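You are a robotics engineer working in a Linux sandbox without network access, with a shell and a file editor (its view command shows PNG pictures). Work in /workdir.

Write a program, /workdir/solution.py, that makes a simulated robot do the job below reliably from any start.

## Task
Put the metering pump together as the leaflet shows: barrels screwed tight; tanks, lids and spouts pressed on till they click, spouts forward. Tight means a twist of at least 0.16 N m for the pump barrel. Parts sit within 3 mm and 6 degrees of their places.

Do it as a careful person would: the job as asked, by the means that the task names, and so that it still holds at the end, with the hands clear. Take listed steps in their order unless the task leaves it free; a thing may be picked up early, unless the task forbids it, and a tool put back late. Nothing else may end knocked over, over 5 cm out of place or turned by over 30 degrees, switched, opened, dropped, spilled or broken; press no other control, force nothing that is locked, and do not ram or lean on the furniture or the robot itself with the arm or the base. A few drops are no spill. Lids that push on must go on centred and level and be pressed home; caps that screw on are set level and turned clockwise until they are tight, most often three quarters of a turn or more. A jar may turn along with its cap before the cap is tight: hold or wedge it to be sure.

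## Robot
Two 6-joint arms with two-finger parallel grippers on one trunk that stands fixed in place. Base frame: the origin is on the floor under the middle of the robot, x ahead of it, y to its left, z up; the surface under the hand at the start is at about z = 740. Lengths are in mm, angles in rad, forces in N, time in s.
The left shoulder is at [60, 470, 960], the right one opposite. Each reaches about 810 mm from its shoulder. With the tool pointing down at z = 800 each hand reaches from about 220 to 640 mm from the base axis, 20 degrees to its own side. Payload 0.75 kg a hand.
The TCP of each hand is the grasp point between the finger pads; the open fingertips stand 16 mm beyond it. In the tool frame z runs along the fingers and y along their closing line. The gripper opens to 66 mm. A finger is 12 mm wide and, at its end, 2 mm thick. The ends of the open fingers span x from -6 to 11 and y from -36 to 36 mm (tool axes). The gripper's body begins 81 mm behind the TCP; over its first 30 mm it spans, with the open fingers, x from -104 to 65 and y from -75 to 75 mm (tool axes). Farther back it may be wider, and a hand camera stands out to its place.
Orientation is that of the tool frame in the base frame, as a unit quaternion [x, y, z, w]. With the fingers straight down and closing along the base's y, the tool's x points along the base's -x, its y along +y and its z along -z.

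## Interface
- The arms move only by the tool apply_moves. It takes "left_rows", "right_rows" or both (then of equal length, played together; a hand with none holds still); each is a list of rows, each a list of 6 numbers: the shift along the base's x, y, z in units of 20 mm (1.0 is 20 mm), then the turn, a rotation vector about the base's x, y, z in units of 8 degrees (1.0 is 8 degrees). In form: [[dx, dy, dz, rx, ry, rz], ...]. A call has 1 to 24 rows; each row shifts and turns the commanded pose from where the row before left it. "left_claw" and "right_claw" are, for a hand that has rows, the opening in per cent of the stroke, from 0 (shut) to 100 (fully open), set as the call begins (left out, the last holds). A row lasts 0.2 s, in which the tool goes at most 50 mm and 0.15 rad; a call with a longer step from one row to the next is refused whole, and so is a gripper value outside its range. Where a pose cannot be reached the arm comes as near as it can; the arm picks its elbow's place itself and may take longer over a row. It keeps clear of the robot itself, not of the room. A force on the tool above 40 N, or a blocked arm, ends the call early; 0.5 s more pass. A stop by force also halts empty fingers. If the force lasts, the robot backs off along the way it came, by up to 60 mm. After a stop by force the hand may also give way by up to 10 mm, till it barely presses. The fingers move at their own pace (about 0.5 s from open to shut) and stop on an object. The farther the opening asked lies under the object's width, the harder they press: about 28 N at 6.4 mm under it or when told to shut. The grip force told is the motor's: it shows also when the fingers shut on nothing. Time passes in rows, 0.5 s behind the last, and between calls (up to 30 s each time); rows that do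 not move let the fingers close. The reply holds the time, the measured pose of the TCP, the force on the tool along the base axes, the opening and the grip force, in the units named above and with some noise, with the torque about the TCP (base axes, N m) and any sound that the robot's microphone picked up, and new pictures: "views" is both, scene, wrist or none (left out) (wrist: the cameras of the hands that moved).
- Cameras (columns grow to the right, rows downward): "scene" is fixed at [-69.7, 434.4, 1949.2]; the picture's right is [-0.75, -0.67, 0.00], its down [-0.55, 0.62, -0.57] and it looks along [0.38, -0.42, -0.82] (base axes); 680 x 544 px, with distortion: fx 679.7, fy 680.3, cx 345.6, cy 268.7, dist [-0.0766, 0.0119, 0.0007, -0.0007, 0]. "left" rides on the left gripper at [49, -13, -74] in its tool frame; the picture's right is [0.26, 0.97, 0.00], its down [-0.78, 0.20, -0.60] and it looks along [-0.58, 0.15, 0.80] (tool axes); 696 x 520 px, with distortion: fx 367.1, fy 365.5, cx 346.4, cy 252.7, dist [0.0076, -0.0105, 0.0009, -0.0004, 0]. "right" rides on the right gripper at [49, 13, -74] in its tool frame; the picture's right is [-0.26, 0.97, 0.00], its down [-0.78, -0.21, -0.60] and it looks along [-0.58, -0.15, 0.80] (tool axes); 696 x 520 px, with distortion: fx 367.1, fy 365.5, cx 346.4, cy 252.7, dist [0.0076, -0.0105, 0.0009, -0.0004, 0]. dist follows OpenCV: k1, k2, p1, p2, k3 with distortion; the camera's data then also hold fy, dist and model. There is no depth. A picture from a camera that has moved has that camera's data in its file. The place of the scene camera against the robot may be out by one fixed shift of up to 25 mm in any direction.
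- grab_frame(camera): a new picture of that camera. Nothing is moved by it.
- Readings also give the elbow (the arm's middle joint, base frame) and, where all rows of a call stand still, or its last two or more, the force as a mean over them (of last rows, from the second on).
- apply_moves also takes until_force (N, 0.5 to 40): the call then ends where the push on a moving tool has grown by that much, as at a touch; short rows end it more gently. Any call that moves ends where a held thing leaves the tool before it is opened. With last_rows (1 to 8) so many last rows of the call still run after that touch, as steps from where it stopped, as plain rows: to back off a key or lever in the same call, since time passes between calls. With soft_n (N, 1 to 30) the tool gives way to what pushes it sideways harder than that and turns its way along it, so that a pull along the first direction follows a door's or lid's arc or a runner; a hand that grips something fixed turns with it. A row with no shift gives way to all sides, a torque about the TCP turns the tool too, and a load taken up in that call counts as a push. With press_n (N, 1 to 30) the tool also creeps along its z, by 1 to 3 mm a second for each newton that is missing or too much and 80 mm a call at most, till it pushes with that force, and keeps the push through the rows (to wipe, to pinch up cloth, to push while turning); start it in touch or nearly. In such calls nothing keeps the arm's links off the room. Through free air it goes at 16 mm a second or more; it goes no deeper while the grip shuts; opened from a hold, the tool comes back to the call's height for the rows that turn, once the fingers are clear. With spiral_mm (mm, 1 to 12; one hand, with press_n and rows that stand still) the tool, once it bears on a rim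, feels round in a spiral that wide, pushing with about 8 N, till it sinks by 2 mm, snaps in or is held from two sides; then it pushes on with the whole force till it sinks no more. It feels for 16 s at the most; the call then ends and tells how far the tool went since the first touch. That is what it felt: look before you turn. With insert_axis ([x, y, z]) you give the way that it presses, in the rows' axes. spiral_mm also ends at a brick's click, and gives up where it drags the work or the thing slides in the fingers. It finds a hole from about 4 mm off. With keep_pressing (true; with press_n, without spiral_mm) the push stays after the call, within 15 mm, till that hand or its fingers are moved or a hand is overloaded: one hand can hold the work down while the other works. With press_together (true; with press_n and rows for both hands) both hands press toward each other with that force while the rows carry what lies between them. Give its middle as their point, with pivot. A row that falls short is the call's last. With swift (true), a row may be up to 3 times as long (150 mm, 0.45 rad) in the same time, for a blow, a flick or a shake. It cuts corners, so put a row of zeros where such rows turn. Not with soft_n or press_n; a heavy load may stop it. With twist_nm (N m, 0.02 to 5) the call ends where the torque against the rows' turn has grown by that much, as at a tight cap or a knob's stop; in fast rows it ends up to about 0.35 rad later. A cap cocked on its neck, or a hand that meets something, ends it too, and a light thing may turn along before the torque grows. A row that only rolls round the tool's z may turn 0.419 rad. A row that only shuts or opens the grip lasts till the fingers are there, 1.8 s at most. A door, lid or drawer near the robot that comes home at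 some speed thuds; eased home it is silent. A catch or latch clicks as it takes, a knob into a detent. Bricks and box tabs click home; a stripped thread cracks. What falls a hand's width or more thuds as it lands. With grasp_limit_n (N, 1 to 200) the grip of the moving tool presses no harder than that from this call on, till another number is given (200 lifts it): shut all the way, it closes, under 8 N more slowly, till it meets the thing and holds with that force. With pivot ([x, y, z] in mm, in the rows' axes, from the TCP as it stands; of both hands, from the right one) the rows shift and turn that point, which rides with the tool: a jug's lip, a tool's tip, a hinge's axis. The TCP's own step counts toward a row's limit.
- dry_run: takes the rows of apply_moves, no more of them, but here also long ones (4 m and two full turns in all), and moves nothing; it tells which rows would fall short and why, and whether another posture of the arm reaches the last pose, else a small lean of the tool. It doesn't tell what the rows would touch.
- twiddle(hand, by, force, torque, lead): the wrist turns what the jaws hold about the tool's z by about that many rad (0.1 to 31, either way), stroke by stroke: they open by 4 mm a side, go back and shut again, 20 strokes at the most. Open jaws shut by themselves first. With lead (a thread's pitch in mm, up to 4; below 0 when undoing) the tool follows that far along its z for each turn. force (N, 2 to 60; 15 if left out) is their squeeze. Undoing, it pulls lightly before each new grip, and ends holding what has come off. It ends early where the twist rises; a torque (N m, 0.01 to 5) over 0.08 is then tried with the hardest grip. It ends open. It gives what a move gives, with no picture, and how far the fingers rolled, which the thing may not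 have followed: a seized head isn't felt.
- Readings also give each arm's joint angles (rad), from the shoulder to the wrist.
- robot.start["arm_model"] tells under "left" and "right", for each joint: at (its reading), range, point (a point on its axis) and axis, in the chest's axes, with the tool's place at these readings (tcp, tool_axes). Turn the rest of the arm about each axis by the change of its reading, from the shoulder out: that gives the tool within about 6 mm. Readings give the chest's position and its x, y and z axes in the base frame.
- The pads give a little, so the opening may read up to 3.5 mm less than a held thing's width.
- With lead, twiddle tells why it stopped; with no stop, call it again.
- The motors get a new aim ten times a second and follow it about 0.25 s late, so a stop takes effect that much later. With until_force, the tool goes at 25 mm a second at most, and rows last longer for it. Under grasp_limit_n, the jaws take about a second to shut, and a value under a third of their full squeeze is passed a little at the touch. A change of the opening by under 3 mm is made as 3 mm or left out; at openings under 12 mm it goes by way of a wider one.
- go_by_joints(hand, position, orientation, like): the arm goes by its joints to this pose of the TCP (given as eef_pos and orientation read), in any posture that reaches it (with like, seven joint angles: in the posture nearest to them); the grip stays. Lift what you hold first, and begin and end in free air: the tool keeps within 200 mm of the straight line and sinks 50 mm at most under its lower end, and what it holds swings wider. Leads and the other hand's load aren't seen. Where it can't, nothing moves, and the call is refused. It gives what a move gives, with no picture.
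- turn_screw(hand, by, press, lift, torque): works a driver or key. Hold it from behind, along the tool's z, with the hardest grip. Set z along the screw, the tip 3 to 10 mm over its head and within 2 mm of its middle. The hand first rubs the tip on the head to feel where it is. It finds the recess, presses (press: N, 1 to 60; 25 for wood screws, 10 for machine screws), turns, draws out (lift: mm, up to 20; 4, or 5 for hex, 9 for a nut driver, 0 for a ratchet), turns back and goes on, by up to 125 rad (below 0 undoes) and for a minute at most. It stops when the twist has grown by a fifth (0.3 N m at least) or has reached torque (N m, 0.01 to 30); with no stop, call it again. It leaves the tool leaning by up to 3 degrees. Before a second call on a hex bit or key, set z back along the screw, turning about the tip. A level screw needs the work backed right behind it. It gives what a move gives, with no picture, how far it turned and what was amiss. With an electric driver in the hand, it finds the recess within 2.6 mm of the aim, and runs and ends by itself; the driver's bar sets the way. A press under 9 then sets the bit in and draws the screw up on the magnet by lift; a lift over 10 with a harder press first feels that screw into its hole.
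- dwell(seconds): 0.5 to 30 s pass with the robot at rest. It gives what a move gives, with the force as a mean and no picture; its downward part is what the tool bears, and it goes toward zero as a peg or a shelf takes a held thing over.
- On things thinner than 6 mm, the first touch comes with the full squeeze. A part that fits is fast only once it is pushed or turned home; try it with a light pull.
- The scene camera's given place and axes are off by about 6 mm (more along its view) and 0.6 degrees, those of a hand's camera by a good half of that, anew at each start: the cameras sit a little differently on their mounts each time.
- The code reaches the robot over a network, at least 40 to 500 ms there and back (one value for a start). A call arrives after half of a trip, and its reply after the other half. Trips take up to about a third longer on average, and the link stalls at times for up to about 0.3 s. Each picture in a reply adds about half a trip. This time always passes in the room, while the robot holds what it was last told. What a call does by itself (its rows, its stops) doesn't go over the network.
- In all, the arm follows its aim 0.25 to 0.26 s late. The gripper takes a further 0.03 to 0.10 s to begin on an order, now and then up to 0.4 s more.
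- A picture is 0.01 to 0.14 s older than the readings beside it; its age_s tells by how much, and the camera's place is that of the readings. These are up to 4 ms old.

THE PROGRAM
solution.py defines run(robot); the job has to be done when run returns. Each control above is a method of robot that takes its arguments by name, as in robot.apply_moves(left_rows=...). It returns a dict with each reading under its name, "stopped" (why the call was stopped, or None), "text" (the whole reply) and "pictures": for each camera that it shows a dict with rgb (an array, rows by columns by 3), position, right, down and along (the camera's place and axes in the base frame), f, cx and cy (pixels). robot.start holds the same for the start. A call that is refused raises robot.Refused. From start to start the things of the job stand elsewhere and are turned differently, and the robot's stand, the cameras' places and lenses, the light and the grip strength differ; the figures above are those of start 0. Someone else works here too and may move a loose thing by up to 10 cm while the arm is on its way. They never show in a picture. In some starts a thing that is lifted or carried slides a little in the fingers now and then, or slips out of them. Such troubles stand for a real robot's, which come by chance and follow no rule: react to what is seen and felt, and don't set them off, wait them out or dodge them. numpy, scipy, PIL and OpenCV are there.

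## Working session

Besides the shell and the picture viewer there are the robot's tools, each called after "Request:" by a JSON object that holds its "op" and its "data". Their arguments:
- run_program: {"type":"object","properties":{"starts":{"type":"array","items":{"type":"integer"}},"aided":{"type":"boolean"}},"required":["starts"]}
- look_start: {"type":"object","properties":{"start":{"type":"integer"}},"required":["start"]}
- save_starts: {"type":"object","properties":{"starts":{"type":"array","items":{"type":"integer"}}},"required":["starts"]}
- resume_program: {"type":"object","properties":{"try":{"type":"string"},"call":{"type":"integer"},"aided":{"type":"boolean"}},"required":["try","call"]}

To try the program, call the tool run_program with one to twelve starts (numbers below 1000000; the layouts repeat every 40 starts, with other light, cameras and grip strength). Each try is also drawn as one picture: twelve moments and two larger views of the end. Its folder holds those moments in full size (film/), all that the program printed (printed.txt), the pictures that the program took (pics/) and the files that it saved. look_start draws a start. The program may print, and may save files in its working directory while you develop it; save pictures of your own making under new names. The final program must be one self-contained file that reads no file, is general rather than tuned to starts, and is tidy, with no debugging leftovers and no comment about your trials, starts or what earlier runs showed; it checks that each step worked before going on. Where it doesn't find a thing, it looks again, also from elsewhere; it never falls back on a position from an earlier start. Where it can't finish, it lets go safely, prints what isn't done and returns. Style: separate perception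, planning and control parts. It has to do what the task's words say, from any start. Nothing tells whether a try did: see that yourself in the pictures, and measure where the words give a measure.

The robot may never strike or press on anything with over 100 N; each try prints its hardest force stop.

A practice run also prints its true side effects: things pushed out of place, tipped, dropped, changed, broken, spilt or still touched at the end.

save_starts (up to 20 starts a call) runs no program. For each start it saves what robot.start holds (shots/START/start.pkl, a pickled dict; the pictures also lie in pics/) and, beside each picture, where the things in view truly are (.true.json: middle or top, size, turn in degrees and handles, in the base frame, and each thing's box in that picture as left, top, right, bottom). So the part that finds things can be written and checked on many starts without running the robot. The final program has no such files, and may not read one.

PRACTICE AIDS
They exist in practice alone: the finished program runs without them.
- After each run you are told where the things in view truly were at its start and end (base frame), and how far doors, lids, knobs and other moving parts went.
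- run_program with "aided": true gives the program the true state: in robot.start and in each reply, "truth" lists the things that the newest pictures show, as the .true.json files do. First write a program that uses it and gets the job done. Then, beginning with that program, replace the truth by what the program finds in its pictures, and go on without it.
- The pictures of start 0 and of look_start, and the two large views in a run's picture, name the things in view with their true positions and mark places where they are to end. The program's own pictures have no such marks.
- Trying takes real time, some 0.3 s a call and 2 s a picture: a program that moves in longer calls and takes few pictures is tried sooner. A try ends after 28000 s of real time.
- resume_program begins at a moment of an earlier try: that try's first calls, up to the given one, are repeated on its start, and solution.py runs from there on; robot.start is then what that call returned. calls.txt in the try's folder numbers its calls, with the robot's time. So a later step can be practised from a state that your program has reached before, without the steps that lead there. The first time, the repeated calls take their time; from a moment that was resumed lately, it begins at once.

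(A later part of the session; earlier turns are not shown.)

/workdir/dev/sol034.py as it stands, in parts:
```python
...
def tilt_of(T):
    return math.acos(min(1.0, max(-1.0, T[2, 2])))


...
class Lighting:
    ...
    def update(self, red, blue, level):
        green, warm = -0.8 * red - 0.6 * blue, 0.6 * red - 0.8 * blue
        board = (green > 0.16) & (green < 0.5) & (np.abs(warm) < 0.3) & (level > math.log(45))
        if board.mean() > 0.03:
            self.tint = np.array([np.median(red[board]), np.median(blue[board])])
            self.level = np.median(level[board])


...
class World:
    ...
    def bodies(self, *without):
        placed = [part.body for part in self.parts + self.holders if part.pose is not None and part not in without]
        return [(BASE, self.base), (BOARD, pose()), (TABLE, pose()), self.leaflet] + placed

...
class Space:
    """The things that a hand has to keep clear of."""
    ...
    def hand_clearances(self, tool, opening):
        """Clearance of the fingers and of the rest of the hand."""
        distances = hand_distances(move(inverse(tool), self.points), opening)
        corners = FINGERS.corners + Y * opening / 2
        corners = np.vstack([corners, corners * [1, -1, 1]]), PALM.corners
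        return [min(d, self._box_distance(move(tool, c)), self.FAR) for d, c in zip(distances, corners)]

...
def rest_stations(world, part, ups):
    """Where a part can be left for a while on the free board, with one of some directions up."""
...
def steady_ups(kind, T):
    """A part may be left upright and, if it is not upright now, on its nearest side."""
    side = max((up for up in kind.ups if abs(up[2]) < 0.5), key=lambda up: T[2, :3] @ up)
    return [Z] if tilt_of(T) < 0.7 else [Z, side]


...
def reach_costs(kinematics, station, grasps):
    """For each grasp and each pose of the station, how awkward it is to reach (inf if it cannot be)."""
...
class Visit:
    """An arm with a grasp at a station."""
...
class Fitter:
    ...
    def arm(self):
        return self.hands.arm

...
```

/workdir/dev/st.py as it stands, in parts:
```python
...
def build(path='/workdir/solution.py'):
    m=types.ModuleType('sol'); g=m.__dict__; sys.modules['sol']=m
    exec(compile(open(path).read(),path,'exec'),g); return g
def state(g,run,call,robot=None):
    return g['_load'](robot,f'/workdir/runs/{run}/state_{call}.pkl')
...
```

```bash
cd /workdir && cat dev/harness.py | head -120; python dev/build.py dev; cat src/d2_tracking.py
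```

```text
# ---------------- dev harness: records calls, logs traces and changes of the truth
import resource,sys,time,traceback,pickle,glob,os,gzip; sys.path.insert(0,'/workdir/dev')
from rec import Recorder
_run=run
def _shared(robot):
    d={k:v for k,v in globals().items() if isinstance(v,(Kind,Shape)) or isinstance(v,type) and v.__module__==Job.__module__}
    for kind in [k for s in LEAFLET_STEPS for k in s]+[RACK,PEG]: d['k:'+kind.name]=kind; d['s:'+kind.name]=kind.shape
    d['robot']=robot; return d
def _save(job,robot,path):
    ids={id(v):k for k,v in _shared(robot).items()}
    class P(pickle.Pickler):
        def persistent_id(s,o): return ids.get(id(o))
    with gzip.open(path,'wb',1) as f: P(f).dump(job)
def _load(robot,path):
    d=_shared(robot)
    class U(pickle.Unpickler):
        def persistent_load(s,k): return d[k]
    return U(gzip.open(path,'rb')).load()
def run(robot):
    robot=Recorder(robot); log=open('log.txt','w'); t0=time.time()
    def out(*a):
        if a[0]=='job': robot.job=a[1]; return
        if a[0]=='leg': _save(robot.job,robot,f'state_{robot.n-1}.pkl'); return
        print(f'[{robot.n-1}]',*a,file=log,flush=True)
        if a[0] in('=====','TROUBLE'): print(f'      t={robot.t:.0f} real={time.time()-t0:.0f} cpu={time.process_time():.0f}',file=log,flush=True)
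    TRACE.append(lambda *a: a[0] in('     try','   ranked') or out(*a)); robot.log=out
    try:
        if robot.start['t']>1:
            path=open('/workdir/dev/resume.txt').read().strip(); job=robot.job=_load(robot,path); robot.n=int(path.split('_')[-1][:-4])+1
            robot.B=np.array(pickle.load(open(os.path.dirname(path)+'/B.pkl','rb'))); pickle.dump(robot.B,open('B.pkl','wb'))
            Lookout.survey=lambda s: None
            if os.path.exists('/workdir/dev/exp.py'): exec(open('/workdir/dev/exp.py').read(),{**globals(),'job':job,'robot':robot,'out':out}); return
            try: job.assemble()
            except Trouble as trouble: print('Giving up',trouble)
            job.finish()
        else: _run(robot)
    except Exception: out(traceback.format_exc()); print('EXCEPTION')
    out(f'END t={robot.t:.0f} real={time.time()-t0:.0f} cpu={time.process_time():.0f} rss={resource.getrusage(resource.RUSAGE_SELF).ru_maxrss//1024}')
if os.path.exists('/workdir/dev/sabotage.txt'):
    _travel,_dropped,_P=Hands.travel,set(),eval(open('/workdir/dev/sabotage.txt').read())
    def _sab(self,arm,posture,opening=None):
        global _rng
        if '_rng' not in globals(): _rng=np.random.default_rng(int(abs(arm.robot.start['left_eef_pos'][0]*1000))+_P.get('seed',0))
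        p=self.part
        if p and p not in _dropped and tilt_of(self.held_pose)<0.2:
            _dropped.add(p)
            if _rng.random()<_P.get(p.kind.family,0):
                way=route(arm.kinematics,Space(self.world.bodies()),arm.q,posture,arm.opening,self.load)
                if way:
                    _w=np.vstack([sweep(*leg,step=10) for leg in zip([arm.q,*way],way)]); arm.follow(_w[:max(1,int(len(_w)*_rng.uniform(0.4,1.0)))][::-3][::-1]); trace('TEST DROP',p.kind.name,self.held_pose[:3,3]); o=arm.opening
                    arm.set_opening(min(o+9,66)); arm.set_opening(0); arm._send([[0.0]*6]*10); self.check_grip()
        return _travel(self,arm,posture,opening)
    Hands.travel=_sab
if os.path.exists('/workdir/dev/only.txt'):
    _open,_fam=World.open_steps,open('/workdir/dev/only.txt').read().split()
    World.open_steps=lambda s:[st for st in _open(s) if st[0][0].family in _fam]
    Lookout.check_pump=lambda s:None
from d_finding import *
# =============================================================================================
# Perception: keeping track of things in single views
# =============================================================================================


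def loosened(prior, kind, T, turn):
    """A prior that lets a part which is not round also turn about its own axis, by about so many degrees."""
    free = np.r_[0, 0, 0, T[:3, 2]] * math.radians(turn) * (not kind.round)
    return np.linalg.inv(np.linalg.inv(prior) + np.outer(free, free))


def fit_any_turn(view, kind, start, prior, others, reaches=(12, 8, 5, 3, 3)):
    """Fits a part that may also have turned a little about its own axis."""
    prior = loosened(prior, kind, start, 4)
    return max((fit_pose([view], kind.shape, start, prior, others, reaches, start @ pose(R=rot_z(turn)))
                for turn in np.radians([0] if kind.round else [0, -3, 3, -7, 7, -11, 11])), key=worth)


def refit(view, part, others, shift, turn):
    """Fits a part near its known pose. Gives the fit, and its merit if enough of the part should show."""
    fit = fit_any_turn(view, part.kind, part.pose, spread(shift, turn), others, (16, 10, 6, 4, 3, 3))
    merit = fit.share * math.sqrt(likeness([view], part.kind, fit.pose, others, unseen=0.6))
    shows = fit.expected > 12 and view.sees(view.project(part.centre))
    trace('   refit',part.kind.name,round(merit,2),round(fit.share,2),round(fit.expected),shows,difference(fit.pose,part.pose)*[1,1,1,57,57,57]) #dev
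    return fit, merit if shows else None


def fit_base(view, start, others, doubt):
    """Fits the pump base near a pose that is known to about doubt (mm); None if it is not there."""
    for size, reaches in ((doubt, (8, 5, 3, 3)), (8, (25, 16, 10, 6, 4, 3))):
        fit = fit_pose([view], BASE, start, spread([size, size, doubt / 2], np.array([doubt, doubt, 2 * size]) * 0.13),
                       others, reaches)
        trace('   base',round(fit.share,2),round(fit.found),difference(fit.pose,start)*[1,1,1,57,57,57]) #dev
        if fit.share > 0.45:
            return fit.pose
        if fit.expected < 60:
            return start
    return None


def fit_turn(views, part, others):
    """Fits a mounted part that may point anywhere. Each view is set right by the base, the first of the others."""
    base = others[0][1]
    for view in views:
        if (seen := fit_base(view, base, others[1:] + [part.body], 1.0)) is not None:
            view.camera = base @ inverse(seen) @ view.camera
    prior = spread(0.5, [0.4, 0.4, 3])
    return max((fit_pose(views, part.kind.shape, part.pose @ pose(R=rot_z(turn)), prior, others, (6, 3, 3))
                for turn in np.radians([*range(-20, 21, 4), *range(28, 336, 8)])), key=worth)


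def fit_held(view, kind, start, pads, others):
    """Fits a held part that may have slid down, swung or turned between the pads, whose frame is given.

    Gives the fit and whether the part has left the pose in which it was held.
    """
    closing = pads[:3, 1]
    down = unit(-Z + closing * closing[2])
    frame = pose(pads[:3, 3], np.c_[np.cross(closing, down), closing, down])

    def fit_from(T, play, reaches=(12, 8, 5, 3, 3), guess=None):
        prior = loosened(spread_about(T, frame, [play, 0.4, 2.5], [0.8, 5 * play, 0.8]), kind, T, 2.5 * play)
        return fit_pose([view], kind.shape, T, prior, others, reaches, guess)

    steady = fit_from(start, 0.5)
    slides, turns = (range(0, 30, 5), [0]) if kind.round else ((0, 5, 10), (0, -4.5, 4.5, -9, 9, -14, 14))
    trials = [shifted(turned(start @ pose(R=rot_z(turn)), from_rotvec(closing * swing), pads[:3, 3]), down * slide)
              for slide in slides for swing in np.radians(np.arange(-40, 41, 8)) for turn in np.radians(turns)]
    rough = sorted(((fit_from(T, 1.2, (14, 7)), T) for T in trials), key=lambda pair: -worth(pair[0]))
    moved = max((fit_from(T, 1.2, (8, 5, 3, 3), fit.pose) for fit, T in rough[:8]), key=worth)
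    trace('   held',round(steady.share,2),round(steady.found),difference(steady.pose,start)*[1,1,1,57,57,57],'| moved',round(moved.share,2),round(moved.found),difference(moved.pose,start)*[1,1,1,57,57,57]) #dev
    return (moved, True) if worth(moved) > 1.3 * worth(steady) + 2 else (steady, False)


def fit_standing(view, kind, start, height, doubt, others):
    """Fits a held part whose origin is known to be at a height, which tells its distance from the camera."""
    ray = start[:3, 3] - view.eye
    start = shifted(start, ray / ray[2] * (height - start[2, 3]))
    return fit_any_turn(view, kind, start, spread([1.5, 1.5, doubt], 1.2), others)


def outline_near(view, camera, bodies, others, point):
    """How much of some bodies' outlines would show near a point if a view's camera were elsewhere."""
    view, total = copy.copy(view), 0.0
    view.camera = camera
    for shape, T in bodies:
        outline = visible_outline(view, shape, T, [body for body in others if body[1] is not T])
        total += outline.weight @ np.exp(-0.5 * ((move(T, outline.points) - point) ** 2).sum(1) / 35 ** 2)
    return total
```

Request:
{"op": "run_program", "data": {"starts": [126], "aided": true}}

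```text
start 126: the program ran to its end; ended at 1039 s after 452 calls; force stops 0; side effects: pump strainer1 is still touched; picture: runs/035_start126/film.png
truly, at the start (base frame, mm): strainer middle [649.0, -234.0, 767.0], turned -20.0 degrees; piston middle [420.0, -250.0, 795.0], turned 90.0 degrees; strainer middle [709.0, -262.0, 746.0], turned 91.0 degrees; piston middle [420.0, -310.0, 795.0], turned 90.0 degrees; yoke middle [676.0, 321.0, 770.0], turned -93.0 degrees; resin tank middle [609.0, 148.0, 797.0], turned -170.0 degrees; tank lid middle [509.0, 292.0, 759.0], turned 107.0 degrees; pump barrel middle [424.0, 148.0, 779.0], turned 58.0 degrees; spout middle [408.0, 301.0, 785.0], turned -170.0 degrees; hardener tank middle [654.0, -411.0, 797.0], turned 100.0 degrees; tank lid middle [517.0, -325.0, 759.0], turned 23.0 degrees; pump barrel middle [552.0, -445.0, 779.0], turned -51.0 degrees; spout middle [473.0, 218.0, 785.0], turned 82.0 degrees; pump base middle [485.0, -50.0, 770.0], turned -90.0 degrees; green carrying board middle [520.0, -50.0, 751.0], turned -90.0 degrees
truly, at the end (base frame, mm): strainer middle [537.0, -5.0, 797.0], turned 10.0 degrees; piston middle [420.0, -250.0, 795.0], turned 90.0 degrees; strainer middle [711.0, -262.0, 786.0], turned 91.0 degrees; piston middle [420.0, -310.0, 795.0], turned 90.0 degrees; yoke middle [676.0, 321.0, 770.0], turned -93.0 degrees; resin tank middle [609.0, 148.0, 797.0], turned -170.0 degrees; tank lid middle [509.0, 292.0, 759.0], turned 107.0 degrees; pump barrel middle [467.0, -5.0, 809.0], turned 103.0 degrees; spout middle [408.0, 301.0, 785.0], turned -170.0 degrees; hardener tank middle [654.0, -411.0, 797.0], turned 100.0 degrees; tank lid middle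 [517.0, -325.0, 759.0], turned 23.0 degrees; pump barrel middle [467.0, -95.0, 809.0], turned 30.0 degrees; spout middle [473.0, 218.0, 785.0], turned 82.0 degrees; pump leaflet middle [842.0, -19.0, 873.0], turned -86.0 degrees; green carrying board middle [520.0, -50.0, 751.0], turned -90.0 degrees; pump base middle [485.0, -50.0, 770.0], turned -90.0 degrees
Setback: there is no place within reach for the strainer.
Setback: there is no place within reach for the strainer.
Setback: there is no place within reach for the strainer.
Setback: there is no place within reach for the strainer.
Setback: there is no place within reach for the strainer.
Setback: there is no place within reach for the strainer.
Setback: there is no place within reach for the strainer.
Setback: there is no place within reach for the strainer.
Giving up: there is no place within reach for the strainer.
Setback: there is no place within reach for the strainer.
Setback: there is no place within reach for the strainer.
Setback: there is no place within reach for the strainer.
Setback: there is no place within reach for the strainer.
Not mounted: strainer, resin tank, hardener tank, blue lid, red lid, blue piston, red piston, yoke, spout, spout.
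```

```bash
cd /workdir; tail -50 runs/035_start126/log.txt | cut -c1-260; ls runs/035_start126 | grep state; cat dev/st.py; cat src/b2_kit.py
```

```text
[421]     lower -2.2 [-0.33 -1.02  3.97] [-15.4  -9.9   1.7] 
[422]     lower -4.2 [ 0.01 -0.99  3.17] [3.5 1.4 3.3] 
[423]     press 4 [-0.22 -0.94  1.  ] [-3.42 -1.69  4.93] 
[427]       TRUTH strainer [52, 45, 47] foot 30.0 tilt 0 yaw 10
[427]    refit strainer 0.7 0.81 65 True [-0.1  -0.1   0.75  0.53  0.62 -0.  ]
[427] ===== strainer -1 17.1 [('right', 120, 12, [207, -211, -4]), ('right', 120, 12, [70, -191, 5]), ('right', 70, 12, [70, -191, 5]), ('right', 70, 12, [51, -44, 30])]
      t=897 real=1233 cpu=93
[430]    refit strainer 0.79 0.95 35 True [ 0.1   0.34 -0.05 -0.    0.15  0.02]
[430]    refit hardener tank 0.79 0.85 167 True [ 0.16 -0.12 -0.06 -0.15 -0.01 -0.  ]
[433]    refit strainer 0.82 0.92 60 True [ 0.2   0.14 -0.1  -0.01  0.23 -0.08]
[436]    reached [ 0.62  0.2  -1.07  0.05 -0.04  0.08]
[438]    shut 10.6 12 29.9 [ 0.65  0.29 -0.69  0.13  0.2   0.03]
[439]    standing 0.78 36 [-0.13  0.32  0.19 -0.   -0.32 -0.42]
[441]       TRUTH strainer [223, -214, 18] foot 11.0 tilt 89 yaw 91
[441]    held 0.85 53 [-0.34 -0.02 -0.14  0.01 -0.85  0.03] | moved 0.85 53 [-0.67  0.02  0.14  0.02 -0.67  0.01]
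[441] TROUBLE there is no place within reach for the strainer
      t=924 real=1273 cpu=107
[442]       TRUTH strainer [223, -214, 23] foot 16.0 tilt 89 yaw 91
[442]    held 0.85 53 [-0.33 -0.05 -0.17  0.01 -0.91  0.11] | moved 0.85 53 [-0.48 -0.03 -0.02  0.01 -0.71  0.09]
[442] TROUBLE there is no place within reach for the strainer
      t=938 real=1300 cpu=117
[443]       TRUTH strainer [224, -213, 27] foot 19.0 tilt 89 yaw 91
[443]    held 0.83 50 [-0.4  -0.08 -0.11  0.01 -0.85  0.19] | moved 0.85 51 [-0.83 -0.02  0.31 -0.01 -0.43  0.12]
[443] TROUBLE there is no place within reach for the strainer
      t=950 real=1323 cpu=129
[444]       TRUTH strainer [225, -213, 29] foot 22.0 tilt 89 yaw 91
[444]    held 0.85 51 [-0.37 -0.09 -0.13  0.01 -0.87  0.2 ] | moved 0.85 51 [-0.58 -0.06  0.06  0.02 -0.68  0.18]
[444] TROUBLE there is no place within reach for the strainer
      t=962 real=1345 cpu=139
[445]       TRUTH strainer [225, -213, 31] foot 24.0 tilt 89 yaw 91
[445]    held 0.85 51 [-0.39 -0.1  -0.13  0.01 -0.89  0.2 ] | moved 0.85 51 [-0.56 -0.08  0.04  0.   -0.68  0.17]
[445] TROUBLE there is no place within reach for the strainer
      t=974 real=1366 cpu=147
[446]    held 0.85 51 [-0.38 -0.11 -0.13  0.01 -0.87  0.22] | moved 0.86 52 [-0.93 -0.03  0.41 -0.03 -0.28  0.12]
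[446] TROUBLE there is no place within reach for the strainer
      t=982 real=1384 cpu=156
[447]       TRUTH strainer [225, -212, 33] foot 26.0 tilt 89 yaw 91
[447]    held 0.87 52 [-0.39 -0.11 -0.12  0.01 -0.88  0.24] | moved 0.87 52 [-0.57 -0.08  0.06 -0.   -0.65  0.19]
[447] TROUBLE there is no place within reach for the strainer
      t=992 real=1403 cpu=164
[448]       TRUTH strainer [52, 45, 47] foot 30.0 tilt 0 yaw 10
[448]    held 0.85 51 [-0.37 -0.12 -0.16  0.01 -0.89  0.23] | moved 0.85 51 [-0.51 -0.1  -0.02 -0.   -0.71  0.19]
[448] TROUBLE there is no place within reach for the strainer
      t=1001 real=1423 cpu=173
[449]       TRUTH strainer [226, -212, 35] foot 27.0 tilt 88 yaw 91
[449]    held 0.85 51 [-0.36 -0.12 -0.16  0.01 -0.88  0.23] | moved 0.85 51 [-0.65 -0.08  0.09  0.03 -0.72  0.21]
[450]    held 0.85 51 [-0.38 -0.13 -0.14  0.01 -0.86  0.23] | moved 0.85 51 [-0.65 -0.09  0.1   0.03 -0.67  0.19]
[451]    held 0.87 52 [-0.37 -0.13 -0.13  0.01 -0.87  0.25] | moved 0.87 52 [-0.56 -0.1   0.04  0.01 -0.69  0.21]
[452]    held 0.86 51 [-0.37 -0.12 -0.13  0.01 -0.84  0.23] | moved 0.86 51 [-0.57 -0.09  0.04  0.01 -0.67  0.19]
[452] END t=1039 real=1509 cpu=207 rss=386
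state_106.pkl
state_119.pkl
state_254.pkl
state_269.pkl
state_389.pkl
state_403.pkl
state_427.pkl
state_441.pkl
state_442.pkl
state_443.pkl
state_444.pkl
state_445.pkl
state_446.pkl
state_447.pkl
"load a saved job state with a dev build"
import sys,os,types,pickle,gzip
sys.path.insert(0,'/workdir/dev')
from rec import *
def build(path='/workdir/solution.py'):
    m=types.ModuleType('sol'); g=m.__dict__; sys.modules['sol']=m
    exec(compile(open(path).read(),path,'exec'),g); return g
def state(g,run,call,robot=None):
    return g['_load'](robot,f'/workdir/runs/{run}/state_{call}.pkl')
def views_of(g,job,run,ns,off=0):
    C=load(f'/workdir/runs/{run}/calls.pkl'); out=[]
    for n in ns:
        d=C[n-off][2]
        for h,p in decode(d)['pictures'].items():
            if h=='scene': continue
            arm=job.hands.arms[h=='right']; arm._read(d); v=g['View'](p,arm.kinematics.camera(arm.q),arm.lighting); v.hide_fingers(arm.tool,arm.opening); v.truth=d.get('truth'); out.append(v)
    return out
from b_shapes import *

PLATE_TOP, TABLE_TOP = 30.0, -10.0
SIDES = {BLUE: 1, RED: -1}
BOSS, SPIGOT, NIPPLE = np.array([-18.0, 45.0]), np.array([52.0, 45.0]), np.array([-68.0, 20.5])


def base_shape():
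    rods = []
    radii = {BLUE: (21.3, 11.8, 30.8, 11.55), RED: (19.3, 9.95, 24.75, 9.8)}
    for colour, (boss_mark, boss, spigot_mark, spigot) in radii.items():
        side = [1, SIDES[colour]]
        rods += stack([(30, 30.1, boss_mark, colour), (30, 39.5, boss, BRASS)], BOSS * side)
        rods += stack([(30, 30.1, spigot_mark, colour), (30, 40.7, spigot, BRASS)], SPIGOT * side)
        rods += stack([(30, 40, 3.9, BRASS)], NIPPLE * side)
    return Shape(rods, [((-83.6, -83.4, 6.6), (86.3, 83.4, 30), GREY), ((-95, -100, 0), (95, 100, 6.6), BLACK)])


BASE = base_shape()
BOARD = Shape(boxes=[((-135, -440, TABLE_TOP), (205, 440, 0), GREEN)])
TABLE = Shape(boxes=[((-400, -900, TABLE_TOP - 30), (600, 900, TABLE_TOP), GREY)])
LEAFLET = Shape(boxes=[((0, -210, 0), (2, 210, 282), WHITE)])
LEAFLET_ROOM = Shape(boxes=[((0, -450, 0), (2, 450, 282), UNKNOWN)])     # stands in till it is found
LEAFLET_LEAN = math.radians(20)
HEADROOM = 95.0     # no loose part stands higher


@dataclass(eq=False)
class Kind:
    """A kind of thing. Its frame has the origin in the middle of its foot and z along its axis."""
    name: str
    family: str
    colour: int             # by which it is looked for
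    shape: Shape
    grips: tuple = ()       # (height on the axis, width there, depth beyond the TCP)
    seat: float = 0.0       # height of its foot over the foot of what it goes on
    entry: float = 0.0      # how far over its seat it meets the rim of its socket
    catch: float = 0.0      # how far over its seat the thread or the catch stops it
    ups: tuple = (Z, X, -Z)     # its directions that can point up when it rests
    round: bool = True
    play: float = 14.0      # how much wider than it the fingers open at least
    rescues: tuple = ()     # (height, width) where the fingertips can also pick it up when it has fallen

    def resting(self, up, step=15):
        """Its poses at rest on level ground at the origin, with a direction up, for each turn that differs."""
        R, on_end = align(unit(np.array(up)), Z), abs(up[2]) > 0.999
        middle = 0 * Z if on_end else R @ self.shape.centre * [1, 1, 0]
        level = pose(-middle - Z * (self.shape.surface @ R[2]).min(), R)
        angles = [0] if self.round and on_end else np.radians(np.arange(0, 360, step))
        return [pose(R=rot_z(angle)) @ level for angle in angles]


def barrel(name, colour, radius, bore):
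    shape = Shape(stack([(0, 11, radius + 2.1, colour), (11, 57.5, radius, colour), (57.5, 57.6, bore, BLACK)]))
    return Kind(name, "barrel", colour, shape, [(44, 2 * radius, 3), (32, 2 * radius, 6)], PLATE_TOP, 9.5, 4.7,
                rescues=[(22, 2 * radius), (48, 2 * radius)])


def tank(name, colour, radius):
    shape = Shape(stack([(0, 13.6, radius, colour), (13.6, 94.2, radius, WHITE), (94.2, 94.3, radius - 3.1, UNKNOWN)]))
    return Kind(name, "tank", colour, shape, [(72, 2 * radius, 3), (56, 2 * radius, 6)], PLATE_TOP, 10.7, 1,
                rescues=[(18, 2 * radius), (47, 2 * radius), (80, 2 * radius)])


def lid(name, colour, radius):
    shape = Shape(stack([(0, 6.5, radius - 5.5, colour), (6.5, 16.5, radius, colour),
                         (16.5, 19, radius - 1.8, colour)]))
    return Kind(name, "lid", colour, shape, [(13, 2 * radius, 9), (10, 2 * radius, 12)], 89, 6, 3)


def piston(name, colour, radius):
    shape = Shape(stack([(0, 0.8, radius - 1, colour), (0.8, 3.7, radius, colour), (3.7, 5.8, radius, BLACK),
                         (5.8, 14.8, radius, colour), (14.8, 16.9, radius, BLACK), (16.9, 20.5, radius, colour),
                         (20.5, 21.5, radius - 1, colour), (21.5, 60, 3.9, GREY), (60, 73.5, 5.9, colour),
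                         (73.5, 90, 2.93, GREY), (90, 91, 1.93, GREY)]))
    return Kind(name, "piston", colour, shape, [(67, 12, 6), (67, 12, 12.5), (66, 12, 15.5)], 10.6, 47.4,
                ups=(Z, (1, 0, (5.9 - radius) / 52)), rescues=[(10, 2 * radius), (67, 12), (40, 8), (84, 6)])


def strainer():
    shape = Shape(stack([(0, 13, 5.8, BRASS), (13, 29.4, 5.8, GREY), (29.4, 32.6, 5.8, BRASS)]))
    return Kind("strainer", "strainer", BRASS, shape, [(27, 12, 8), (24, 12, 12), (22, 12, 15.5)], PLATE_TOP, 10.7,
                rescues=[(16, 12), (6, 12), (27, 12)])


def yoke():
    holes = [rod for side in (1, -1) for rod in stack([(14.6, 14.7, 3.66, BLACK)], (0, 44.6 * side))]
    shape = Shape(stack([(14.6, 26, 7, BLACK), (26, 36.8, 16.6, BLACK), (36.8, 39.5, 15, BLACK)]) + holes,
                  [((-10.7, -57.4, 0), (10.7, 57.4, 14.3), GREEN), ((-10.7, -57.4, 14.3), (10.7, 57.4, 14.6), GREY)])
    return Kind("yoke", "yoke", BLACK, shape, [(31, 34, 7), (29.5, 34, 12)], 74, 17,
                ups=(Z, (1, 0, 0.22), -Z), round=False)


def spout():
    tube = [(-out, 0, height) for out, height in
            ((0, 23.7), (0, 55), (3.1, 62.3), (10.5, 65.4), (41.4, 65.4), (46, 63.5), (47.9, 58.9), (47.9, 49.7))]
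    shape = Shape(stack([(0, 23.7, 9.85, BLACK)]) + [(a, b, 3, STEEL) for a, b in zip(tube, tube[1:])])
    return Kind("spout", "spout", BLACK, shape, [(16, 20, 8.5), (15, 20, 12)], PLATE_TOP, 10, 1.5,
                ups=(Z, (0.09, 1, -0.09), (0.09, -1, -0.09)), round=False, play=9, rescues=[(12, 20), (42, 6)])


STRAINER, YOKE, SPOUT = strainer(), yoke(), spout()
THREAD_PITCH = 1.5
RESTING = ("strainer", "piston", "yoke")       # these have neither a thread nor a catch
RACK = Kind("rack", "rack", WOOD, Shape(boxes=[((-22.3, -115, 0), (22.3, 115, 12), WOOD)]), ups=(Z,), round=False)
PEG = Kind("peg", "peg", WOOD, Shape(stack([(0, 12, 3.9, WOOD)])), ups=(Z,))
LEAFLET_STEPS = [
    [barrel("blue barrel", BLUE, 16.25, 9.95), barrel("red barrel", RED, 14.25, 7.45)],
    [STRAINER, STRAINER],
    [tank("resin tank", BLUE, 28), tank("hardener tank", RED, 22)],
    [lid("blue lid", BLUE, 28.8), lid("red lid", RED, 22.8)],
    [piston("blue piston", BLUE, 9), piston("red piston", RED, 6.45)],
    [YOKE],
    [SPOUT, SPOUT]]
```

```bash
cd /workdir && cat src/f_space.py | sed -n 1,125p; sed -n 1,165p src/j_fitter.py
```

```text
from e_kinematics import *
# =============================================================================================
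# Planning: clearance and paths
# =============================================================================================


def box_corners(low, high):
    return np.array(list(itertools.product(*zip(low, high))), float)


class Hulls:
    """Convex pieces of the hand's half with y above 0; the other half is their mirror image."""

    def __init__(self, pieces):
        planes = [np.unique(ConvexHull(corners).equations.round(4), axis=0) for corners in pieces]
        self.corners, self.planes = np.vstack(pieces), np.vstack(planes)
        self.starts = np.cumsum([0] + [len(p) for p in planes[:-1]])

    def distance(self, points):
        beyond = self.planes[:, :3] @ points.T + self.planes[:, 3:]
        return np.maximum.reduceat(beyond, self.starts).min(initial=np.inf)


FINGERS = Hulls([*FINGER, np.array([(-34, 7, -62), (27, 9, -55), (27, 26, -55), (-28, 26, -62),
                                    *box_corners((-24, 10, -81), (22, 30, -80))])])
PALM = Hulls([box_corners((-23, -75, -104), (23, 75, -78)),
              box_corners((-30, -28, -215), (28, 28, -100)),
              np.vstack([box_corners((44, -25, -94), (66, 25, -72)), box_corners((20, -8, -108), (24, 8, -92))]),
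              np.vstack([box_corners((-104, -24, -135), (-60, 24, -86)),
                         box_corners((-26, -18, -152), (-22, 18, -122))])])
FOREARM_RADIUS, WRIST_RADIUS = 38.0, 50.0
DECK_EDGE = np.array([120.0, -130.0])       # x and z of the front edge of the robot's deck, from a shoulder


def hand_distances(points, opening):
    """How far points in tool axes are from the fingers and from the rest of the hand."""
    points = points[(np.abs(points - [-20, 0, -100]) < [130, 115, 155]).all(1)]
    points[:, 1] = np.abs(points[:, 1])
    return FINGERS.distance(points - Y * opening / 2), PALM.distance(points)


def deck_gap(q):
    """How far the wrist and the hand are from the deck that the arms stand on."""
    joints, _, tool = arm_chain(q)
    beyond = np.vstack([joints[-1], tool[:3, 3], move(tool, PALM.corners)])[:, ::2] - DECK_EDGE
    gaps = np.linalg.norm(np.maximum(beyond, 0), axis=1) + np.minimum(beyond.max(1), 0)
    return min(gaps[0] - WRIST_RADIUS, gaps.min())


class Space:
    """The things that a hand has to keep clear of."""

    FAR = 35.0

    def __init__(self, bodies):
        self.points = np.vstack([move(T, shape.surface) for shape, T in bodies])
        boxes = [(inverse(T), low, high) for shape, T in bodies for low, high in zip(shape.low, shape.high)]
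        self.frames, self.low, self.high = (np.reshape([box[k] for box in boxes], size)
                                            for k, size in enumerate(((-1, 4, 4), (-1, 3), (-1, 3))))

    def _box_distance(self, points):
        local = self.frames[:, :3, :3] @ points.T + self.frames[:, :3, 3:]
        return np.maximum(self.low[..., None] - local, local - self.high[..., None]).max(1).min(initial=np.inf)

    def hand_clearances(self, tool, opening):
        """Clearance of the fingers and of the rest of the hand."""
        distances = hand_distances(move(inverse(tool), self.points), opening)
        corners = FINGERS.corners + Y * opening / 2
        corners = np.vstack([corners, corners * [1, -1, 1]]), PALM.corners
        return [min(d, self._box_distance(move(tool, c)), self.FAR) for d, c in zip(distances, corners)]

    def part_clearance(self, shape, T):
        local = move(inverse(T), self.points)
        local = local[((local - shape.centre) ** 2).sum(1) < (shape.bound + self.FAR) ** 2]
        return min(shape.distance(local).min(initial=self.FAR), self._box_distance(move(T, shape.surface[::2])))

    def forearm_clearance(self, elbow, wrist):
        span, out = elbow - wrist, self.points - wrist
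        along = np.clip(out @ span / (span @ span), 0, 1)
        return min(np.linalg.norm(out - along[:, None] * span, axis=1).min(),
                   self._box_distance(wrist[None])) - FOREARM_RADIUS

    def clearance(self, kinematics, q, opening, load=None, floor=-np.inf):
        """Clearance of the arm in a posture, also over a floor; load is a held shape and its pose in tool axes."""
        tool = kinematics.tool(q)
        outermost = [PALM.corners, [(0, side * opening / 2, 16) for side in (1, -1)]]
        gaps = [*self.hand_clearances(tool, opening), self.forearm_clearance(*kinematics.links(q)[1:]),
                deck_gap(q) + 15]
        if load:
            outermost.append(move(load[1], load[0].surface[::4]))
            gaps.append(self.part_clearance(load[0], tool @ load[1]))
        return min(*gaps, move(tool, np.vstack(outermost))[:, 2].min() - floor)

    def lift(self, shape, T, least):
        """How far straight up a shape has to go to be clear."""
        return next((up for up in np.arange(least, 70, 4) if self.part_clearance(shape, shifted(T, Z * up)) > 8), least)


def line(kinematics, start, end, step=8.0):
    """Postures along the straight way between two tool poses; None if it leaves the arm's reach."""
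    change = difference(end, start)
    count = int(max(np.linalg.norm(change[:3]), 200 * np.linalg.norm(change[3:])) / step) + 1
    path = kinematics.solve(np.array([displaced(start, change * (k + 1) / count) for k in range(count)]))
    return path if in_range(path, -0.04).all() and np.abs(np.diff(path, axis=0)).max(initial=0) < 0.5 else None


def sweep(start, end, step=35.0):
    """Postures between two postures, about a step (mm) apart at the hand."""
    count = int(np.linalg.norm((end - start) * [600, 600, 450, 220, 220, 200]) / step) + 1
    return np.linspace(start, end, count + 1)[1:]


def route(kinematics, space, start, end, opening, load=None):
    """Postures to sweep through for a clear way from start to end, over all loose parts if it can be; or None."""

    def gap(q, floor=-np.inf):
        return space.clearance(kinematics, q, opening, load, floor)

    def clear(first, last, margin, floor=-np.inf):
        return all(gap(q, floor) > margin for q in sweep(first, last, 15.0)[:-1])

    def exits(q):
        """Ways out of a posture, up or back, with what they cost."""
        tool, margin, found = kinematics.tool(q), min(gap(q) - 3, 12), [(0, q)]
        inward = unit((kinematics.shoulder - tool)[:3, 3] * [1, 1, 0])
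from i_lookout import *
# =============================================================================================
# Control: fitting parts
# =============================================================================================

SEEK = ((0, 0), (0, 0), (1, 0), (-1, 0), (0, 0.9), (0, -0.9), (2, 0), (-2, 0), (1.2, 1.5), (-1.2, -1.5))    # mm
STROKE_STEP, MOST_STROKES = math.radians(10), 60
STALL_TORQUE = 0.13         # N m at the wrist's last joint; a barrel that runs free seldom takes as much
SPOUT_PLAY = math.radians(4)


@dataclass
class Socket:
    where: object           # gives the part's pose when it is home, from the newest poses of the supports
    supports: list          # parts that make the socket; none if the base does
    entry: float
    catch: float


class Fitter:
    """Brings the held part home in its socket, or sets it down."""

    def __init__(self, hands, world):
        self.hands, self.world = hands, world

    @property
    def arm(self):
        return self.hands.arm

    def _height(self, goal):
        return self.hands.held_pose[2, 3] - goal[2, 3]

    def _tool_over(self, goal, shift):
        return shifted(goal, shift) @ self.hands.grasp.tool

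    def leave(self, visit):
        """Leaves the held part at a station."""
        part, side, world = self.hands.part, visit.station.side, self.world
        kind = part.kind
        if side is None:
            return self._set_down(part, visit)
        spin = pose(R=rot_z(yaw_of(visit.pose) - yaw_of(world.seat(kind, side))))
        socket = Socket(lambda: world.seat(kind, side) @ spin, world.supports(kind, side), kind.entry, kind.catch)
        self._insert(visit, socket)
        self.fasten(socket.where(), side)

    def fasten(self, goal, side):
        """Screws or presses home the held part, which stands in its socket, and checks that it has stayed there."""
        part = self.hands.part
        if not (self._screw(goal) if part.kind.family == "barrel" else self._push_home(goal)):
            raise Trouble(f"the {part.kind.name} did not go home")
        part.side = side
        if part.kind.family != "barrel":
            self._ease()
        self.hands.let_go()
        part.pose = goal
        if part.kind is SPOUT:
            self._check_spout(part)
        elif part.kind.family in RESTING:
            self._check_seated(part)

    def _set_down(self, part, visit):
        hands, arm = self.hands, self.arm
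        hands.travel(arm, arm.kinematics.solve(shifted(visit.tool, Z * 32)))
        self._watch(visit)
        arm.glide(self._tool_over(visit.pose, Z * 12))
        arm.glide(self._tool_over(visit.pose, Z * 5), step=3)
        self._lower(visit.pose, 0)
        self._ease()
        hands.let_go()
        if tilt_of(part.pose) > 0.1 or abs(part.pose[2, 3] - visit.pose[2, 3]) > 6:
            part.lose()     # it may have rolled or tipped over

    def _watch(self, visit):
        view = self.hands.watch()
        change = difference(self.hands.grasp.tool, visit.grasp.tool)
        if np.linalg.norm(change[3:]) > 0.1 or np.linalg.norm(change[:3]) > 6:
            raise Trouble(f"the {self.hands.part.kind.name} has slid in the fingers")
        return view

    def _locate(self, view, socket, doubt):
        """Sees where the socket is, as this arm has it."""
        world, held = self.world, [(self.hands.part.kind.shape, self.hands.held_pose)]
        start = world.base if doubt < 1 else pose(world.base[:3, 3] * [1, 1, 0], rot_z(yaw_of(world.base)))
        base = fit_base(view, start, world.bodies()[1:] + held, doubt)
        if base is None:
            world.base_astray = True
            raise Trouble("the pump base is no longer where it was")
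        world.move_base(base)
        for support in socket.supports:
            wobble = doubt if support.kind.family == "piston" else 0.5
            fit, _ = refit(view, support, world.bodies(support) + held, [wobble, wobble, 0.3], wobble / 1.5)
            if fit.share > 0.3:
                support.pose = fit.pose

    def _insert(self, visit, socket):
        """Looks at a socket from aside and from above, then finds it with the part's foot."""
        hands, arm, world = self.hands, self.arm, self.world
        lift = Z * visit.station.lift
        supports = [support.body for support in socket.supports] or world.bodies()[:1]
        aside = socket_viewpoint(arm.kinematics, arm.view, shifted(visit.tool, lift), arm.opening, hands.load, supports,
                                 world.bodies(), move(visit.pose, Z * socket.entry))
        trace('   aside', (aside - visit.tool)[:3, 3]) #dev
        hands.travel(arm, arm.kinematics.solve(aside))
        self._locate(self._watch(visit), socket, 1.5)
        hover = self._tool_over(socket.where(), lift)
        arm.glide(shifted(hover, Z * max(aside[2, 3] - hover[2, 3], 10)), step=15)
        arm.glide(hover)
        self._locate(self._watch(visit), socket, 0.6)
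        if lift[2] > socket.entry + 20:
            arm.settle(self._tool_over(socket.where(), lift), hands.hold[:3, 3], 1.2)
        out = unit(-arm.tool[:3, 0] * [1, 1, 0])
        for ahead, across in SEEK:
            goal, arm.heard = socket.where(), ""
            start = self._tool_over(goal, Z * (socket.entry + 2.5) + ahead * out + across * np.cross(Z, out))
            arm.glide(start, step=5)
            arm.settle(start, hands.hold[:3, 3], 0.4)
            height = self._lower(goal, socket.entry)
            if height < max((socket.entry + socket.catch) / 2 + 0.4, socket.entry - 5):
                return
            self._locate(view := self._watch(visit), socket, 0.6)
            if abs(self._height(socket.where()) - socket.entry) < 2.5:
                hands.measure_hold(view, socket.where()[2, 3] + socket.entry, 0.4)
            trace('   missed', (hands.held_pose - socket.where())[:3, 3]) #dev
            arm.glide(shifted(arm.tool, Z * 5), step=5)
        raise Trouble(f"the {hands.part.kind.name} did not go in")

    def _lower(self, goal, entry):
        """Lowers the held part till something bears it; gives its height over the goal."""
        arm, wanted = self.arm, self._height(goal)
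        while wanted > -10:
            step = 5 if 9 < wanted < entry - 6 else 2
            arm.advance(-Z * step)
            wanted -= step
            lag = self._height(goal) - wanted
            trace(f'    lower {wanted:.1f}', (self.hands.held_pose - goal)[:3, 3], arm.force, arm.heard) #dev
            if lag > 6.5 or (lag > 2.5 and arm.force[2] > 6):
                break
        self.hands.check_grip()
        return self._height(goal)

    def _press(self, goal, limit, done):
        """Presses down harder and harder, up to a force, till something is done."""
        arm = self.arm
        tool = arm.kinematics.tool(arm.wanted)
        for force in range(4, 48, 4):
            if done() or arm.force[2] > limit or self._height(goal) < -5:
                break
            arm.press(tool, -Z * force)
            trace(f'    press {force}', (self.hands.held_pose - goal)[:3, 3], arm.force, arm.heard) #dev
        else:
            force = 44
        for way in (X, Y, -X, -Y, 0 * Z):
            if done():
                break
            arm.press(shifted(tool, 2 * way), -Z * max(force - 8, 0))
            trace(f'    wiggle', (self.hands.held_pose - goal)[:3, 3], arm.force, arm.heard) #dev

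    def _ease(self):
        self.arm.press(self.arm.tool, -Z * 2)

    def _push_home(self, goal):
        """Gives whether the held part has clicked or, if it has no catch, has sunk to its place."""
        rests = self.hands.part.kind.family in RESTING
```

```bash
cd /workdir && cat > dev/t_126.py <<'E'
import sys; sys.path.insert(0,'/workdir/dev')
from st import *
g=build(); globals().update({k:v for k,v in g.items() if not k.startswith('__')})
np.set_printoptions(precision=2,suppress=True,linewidth=160)
job=state(g,'035_start126',441); h=job.hands; w=job.world
print(h.planned.tool,h.grasp.tool,h.held_pose,sep='\n')
sp=Space(w.bodies(h.part))
for name,gr in (('planned',h.planned),('held',h.grasp)):
    rests=rest_stations(w,h.part,steady_ups(h.part.kind,h.held_pose)); n=0; cl=[]
    for s in rests:
        c=reach_costs(h.arm.kinematics,s,[gr])[0]
        for k in np.flatnonzero(np.isfinite(c)):
            v=Visit(h.arm,gr,s,s.poses[k]); n+=1
            if n%7==0: cl.append([sp.hand_clearances(*st)[0] for st in v.stages]+[tilt_of(v.pose)])
    cl=np.array(cl); print(name,len(rests),n,cl.max(0) if len(cl) else None)
E
python dev/t_126.py
```

```text
[[  0.5    0.     0.87 -14.67]
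 [  0.     1.     0.     0.  ]
 [ -0.87   0.     0.5   16.42]
 [  0.     0.     0.     1.  ]]
[[  0.48  -0.     0.88 -13.6 ]
 [ -0.     1.     0.01  -0.22]
 [ -0.88  -0.01   0.48  17.83]
 [  0.     0.     0.     1.  ]]
[[  -0.01   -0.01    1.    205.71]
 [  -0.      1.      0.01 -214.3 ]
 [  -1.     -0.     -0.01   18.01]
 [   0.      0.      0.      1.  ]]
planned 346 340 [ 2.47 35.   22.47  1.57]
held 346 339 [ 1.34 35.   21.36  1.57]
```

```bash
cd /workdir && cat dev/rec.py | head -70; grep -h -E "TRUTH (resin|hardener) tank \[5[0-4], -?4[3-7]" runs/03[0-3]*/log.txt runs/02[5-9]*/log.txt | sed -E 's/.*TRUTH (\w+) tank.*foot ([0-9.]+) tilt ([0-9]+).*/\1 \2 \3/' | sort | uniq -c | sort -k2,2 -k3,3n | awk '$3<34'
```

```text
"dev only: records calls and views"
import sys,pickle,time,cv2,numpy as np
sys.path.insert(0,'/workdir/src')
np.set_printoptions(precision=2,suppress=True,linewidth=200)
class Recorder:
    def __init__(s,robot): s.robot=robot; s.Refused=robot.Refused; s.truth=robot.start.get('truth'); s.start=robot.start; s.f=open('calls.pkl','wb'); s.n=0; s.t=0; s.seen={}; s.log=None; s.B=None; s.dump('start',{},robot.start)
    def dump(s,name,kw,r):
        d=dict(r); d['pictures']={c:{**p,'rgb':cv2.imencode('.png',np.ascontiguousarray(p['rgb']))[1]} for c,p in r.get('pictures',{}).items()}
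        pickle.dump((name,kw,d),s.f); s.f.flush(); s.n+=1
        s.t=r.get('t',s.t)
        if r.get('truth') and d['pictures']:
            s.truth=r['truth']
            for t in s.truth:
                if t['name']=='pump base' and s.B is None: s.B=np.r_[t['centre'][:2],750]; pickle.dump(s.B,open('B.pkl','wb'))
            new=[]
            for t in s.truth:
                if not all(k in t for k in ('size','tilt','foot_top_z','yaw')): continue
                key=(t['name'],t['size'][0]); c=np.array(t['centre'],float); old=s.seen.setdefault(key,[])
                if not any(np.abs(c-o).max()<1.5 and abs(t['tilt']-tl)<2 for o,tl in old[-6:]):
                    old.append((c,t['tilt']))
                    if s.B is not None and s.n>40: new.append(f"{t['name']} {(c-s.B).astype(int).tolist()} foot {t['foot_top_z'][0]-750} tilt {t['tilt']} yaw {t['yaw']:.0f}")
            if new and s.log: s.log('      TRUTH','; '.join(new))
    def __getattr__(s,name):
        def call(**kw):
            r=getattr(s.robot,name)(**kw); s.dump(name,kw,r); return r
        return call
def load(path):
    out=[]
    with open(path,'rb') as f:
        while True:
            try: out.append(pickle.load(f))
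            except (EOFError,pickle.UnpicklingError): return out
def decode(d):
    return {**d,'pictures':{c:{**p,'rgb':cv2.imdecode(p['rgb'],1)} for c,p in d['pictures'].items()}}
class Replay:
    class Refused(Exception): pass
    class End(BaseException): pass
    def __init__(s,run): s.calls=load(f'/workdir/runs/{run}/calls.pkl'); s.start=decode(s.calls[0][2]); s.n=1; s.truth=s.start.get('truth')
    def __getattr__(s,name):
        def call(**kw):
            if s.n>=len(s.calls): raise s.End()
            n,k,d=s.calls[s.n]; s.n+=1
            if n!=name or set(k)!=set(kw): print('DIVERGED at',s.n-1,n,list(k),name,list(kw)); raise s.End()
            if d.get('truth'): s.truth=d['truth']
            return decode(d)
        return call
     33 hardener 30.0 0
     32 resin 30.0 0
      1 resin 31.0 0
```

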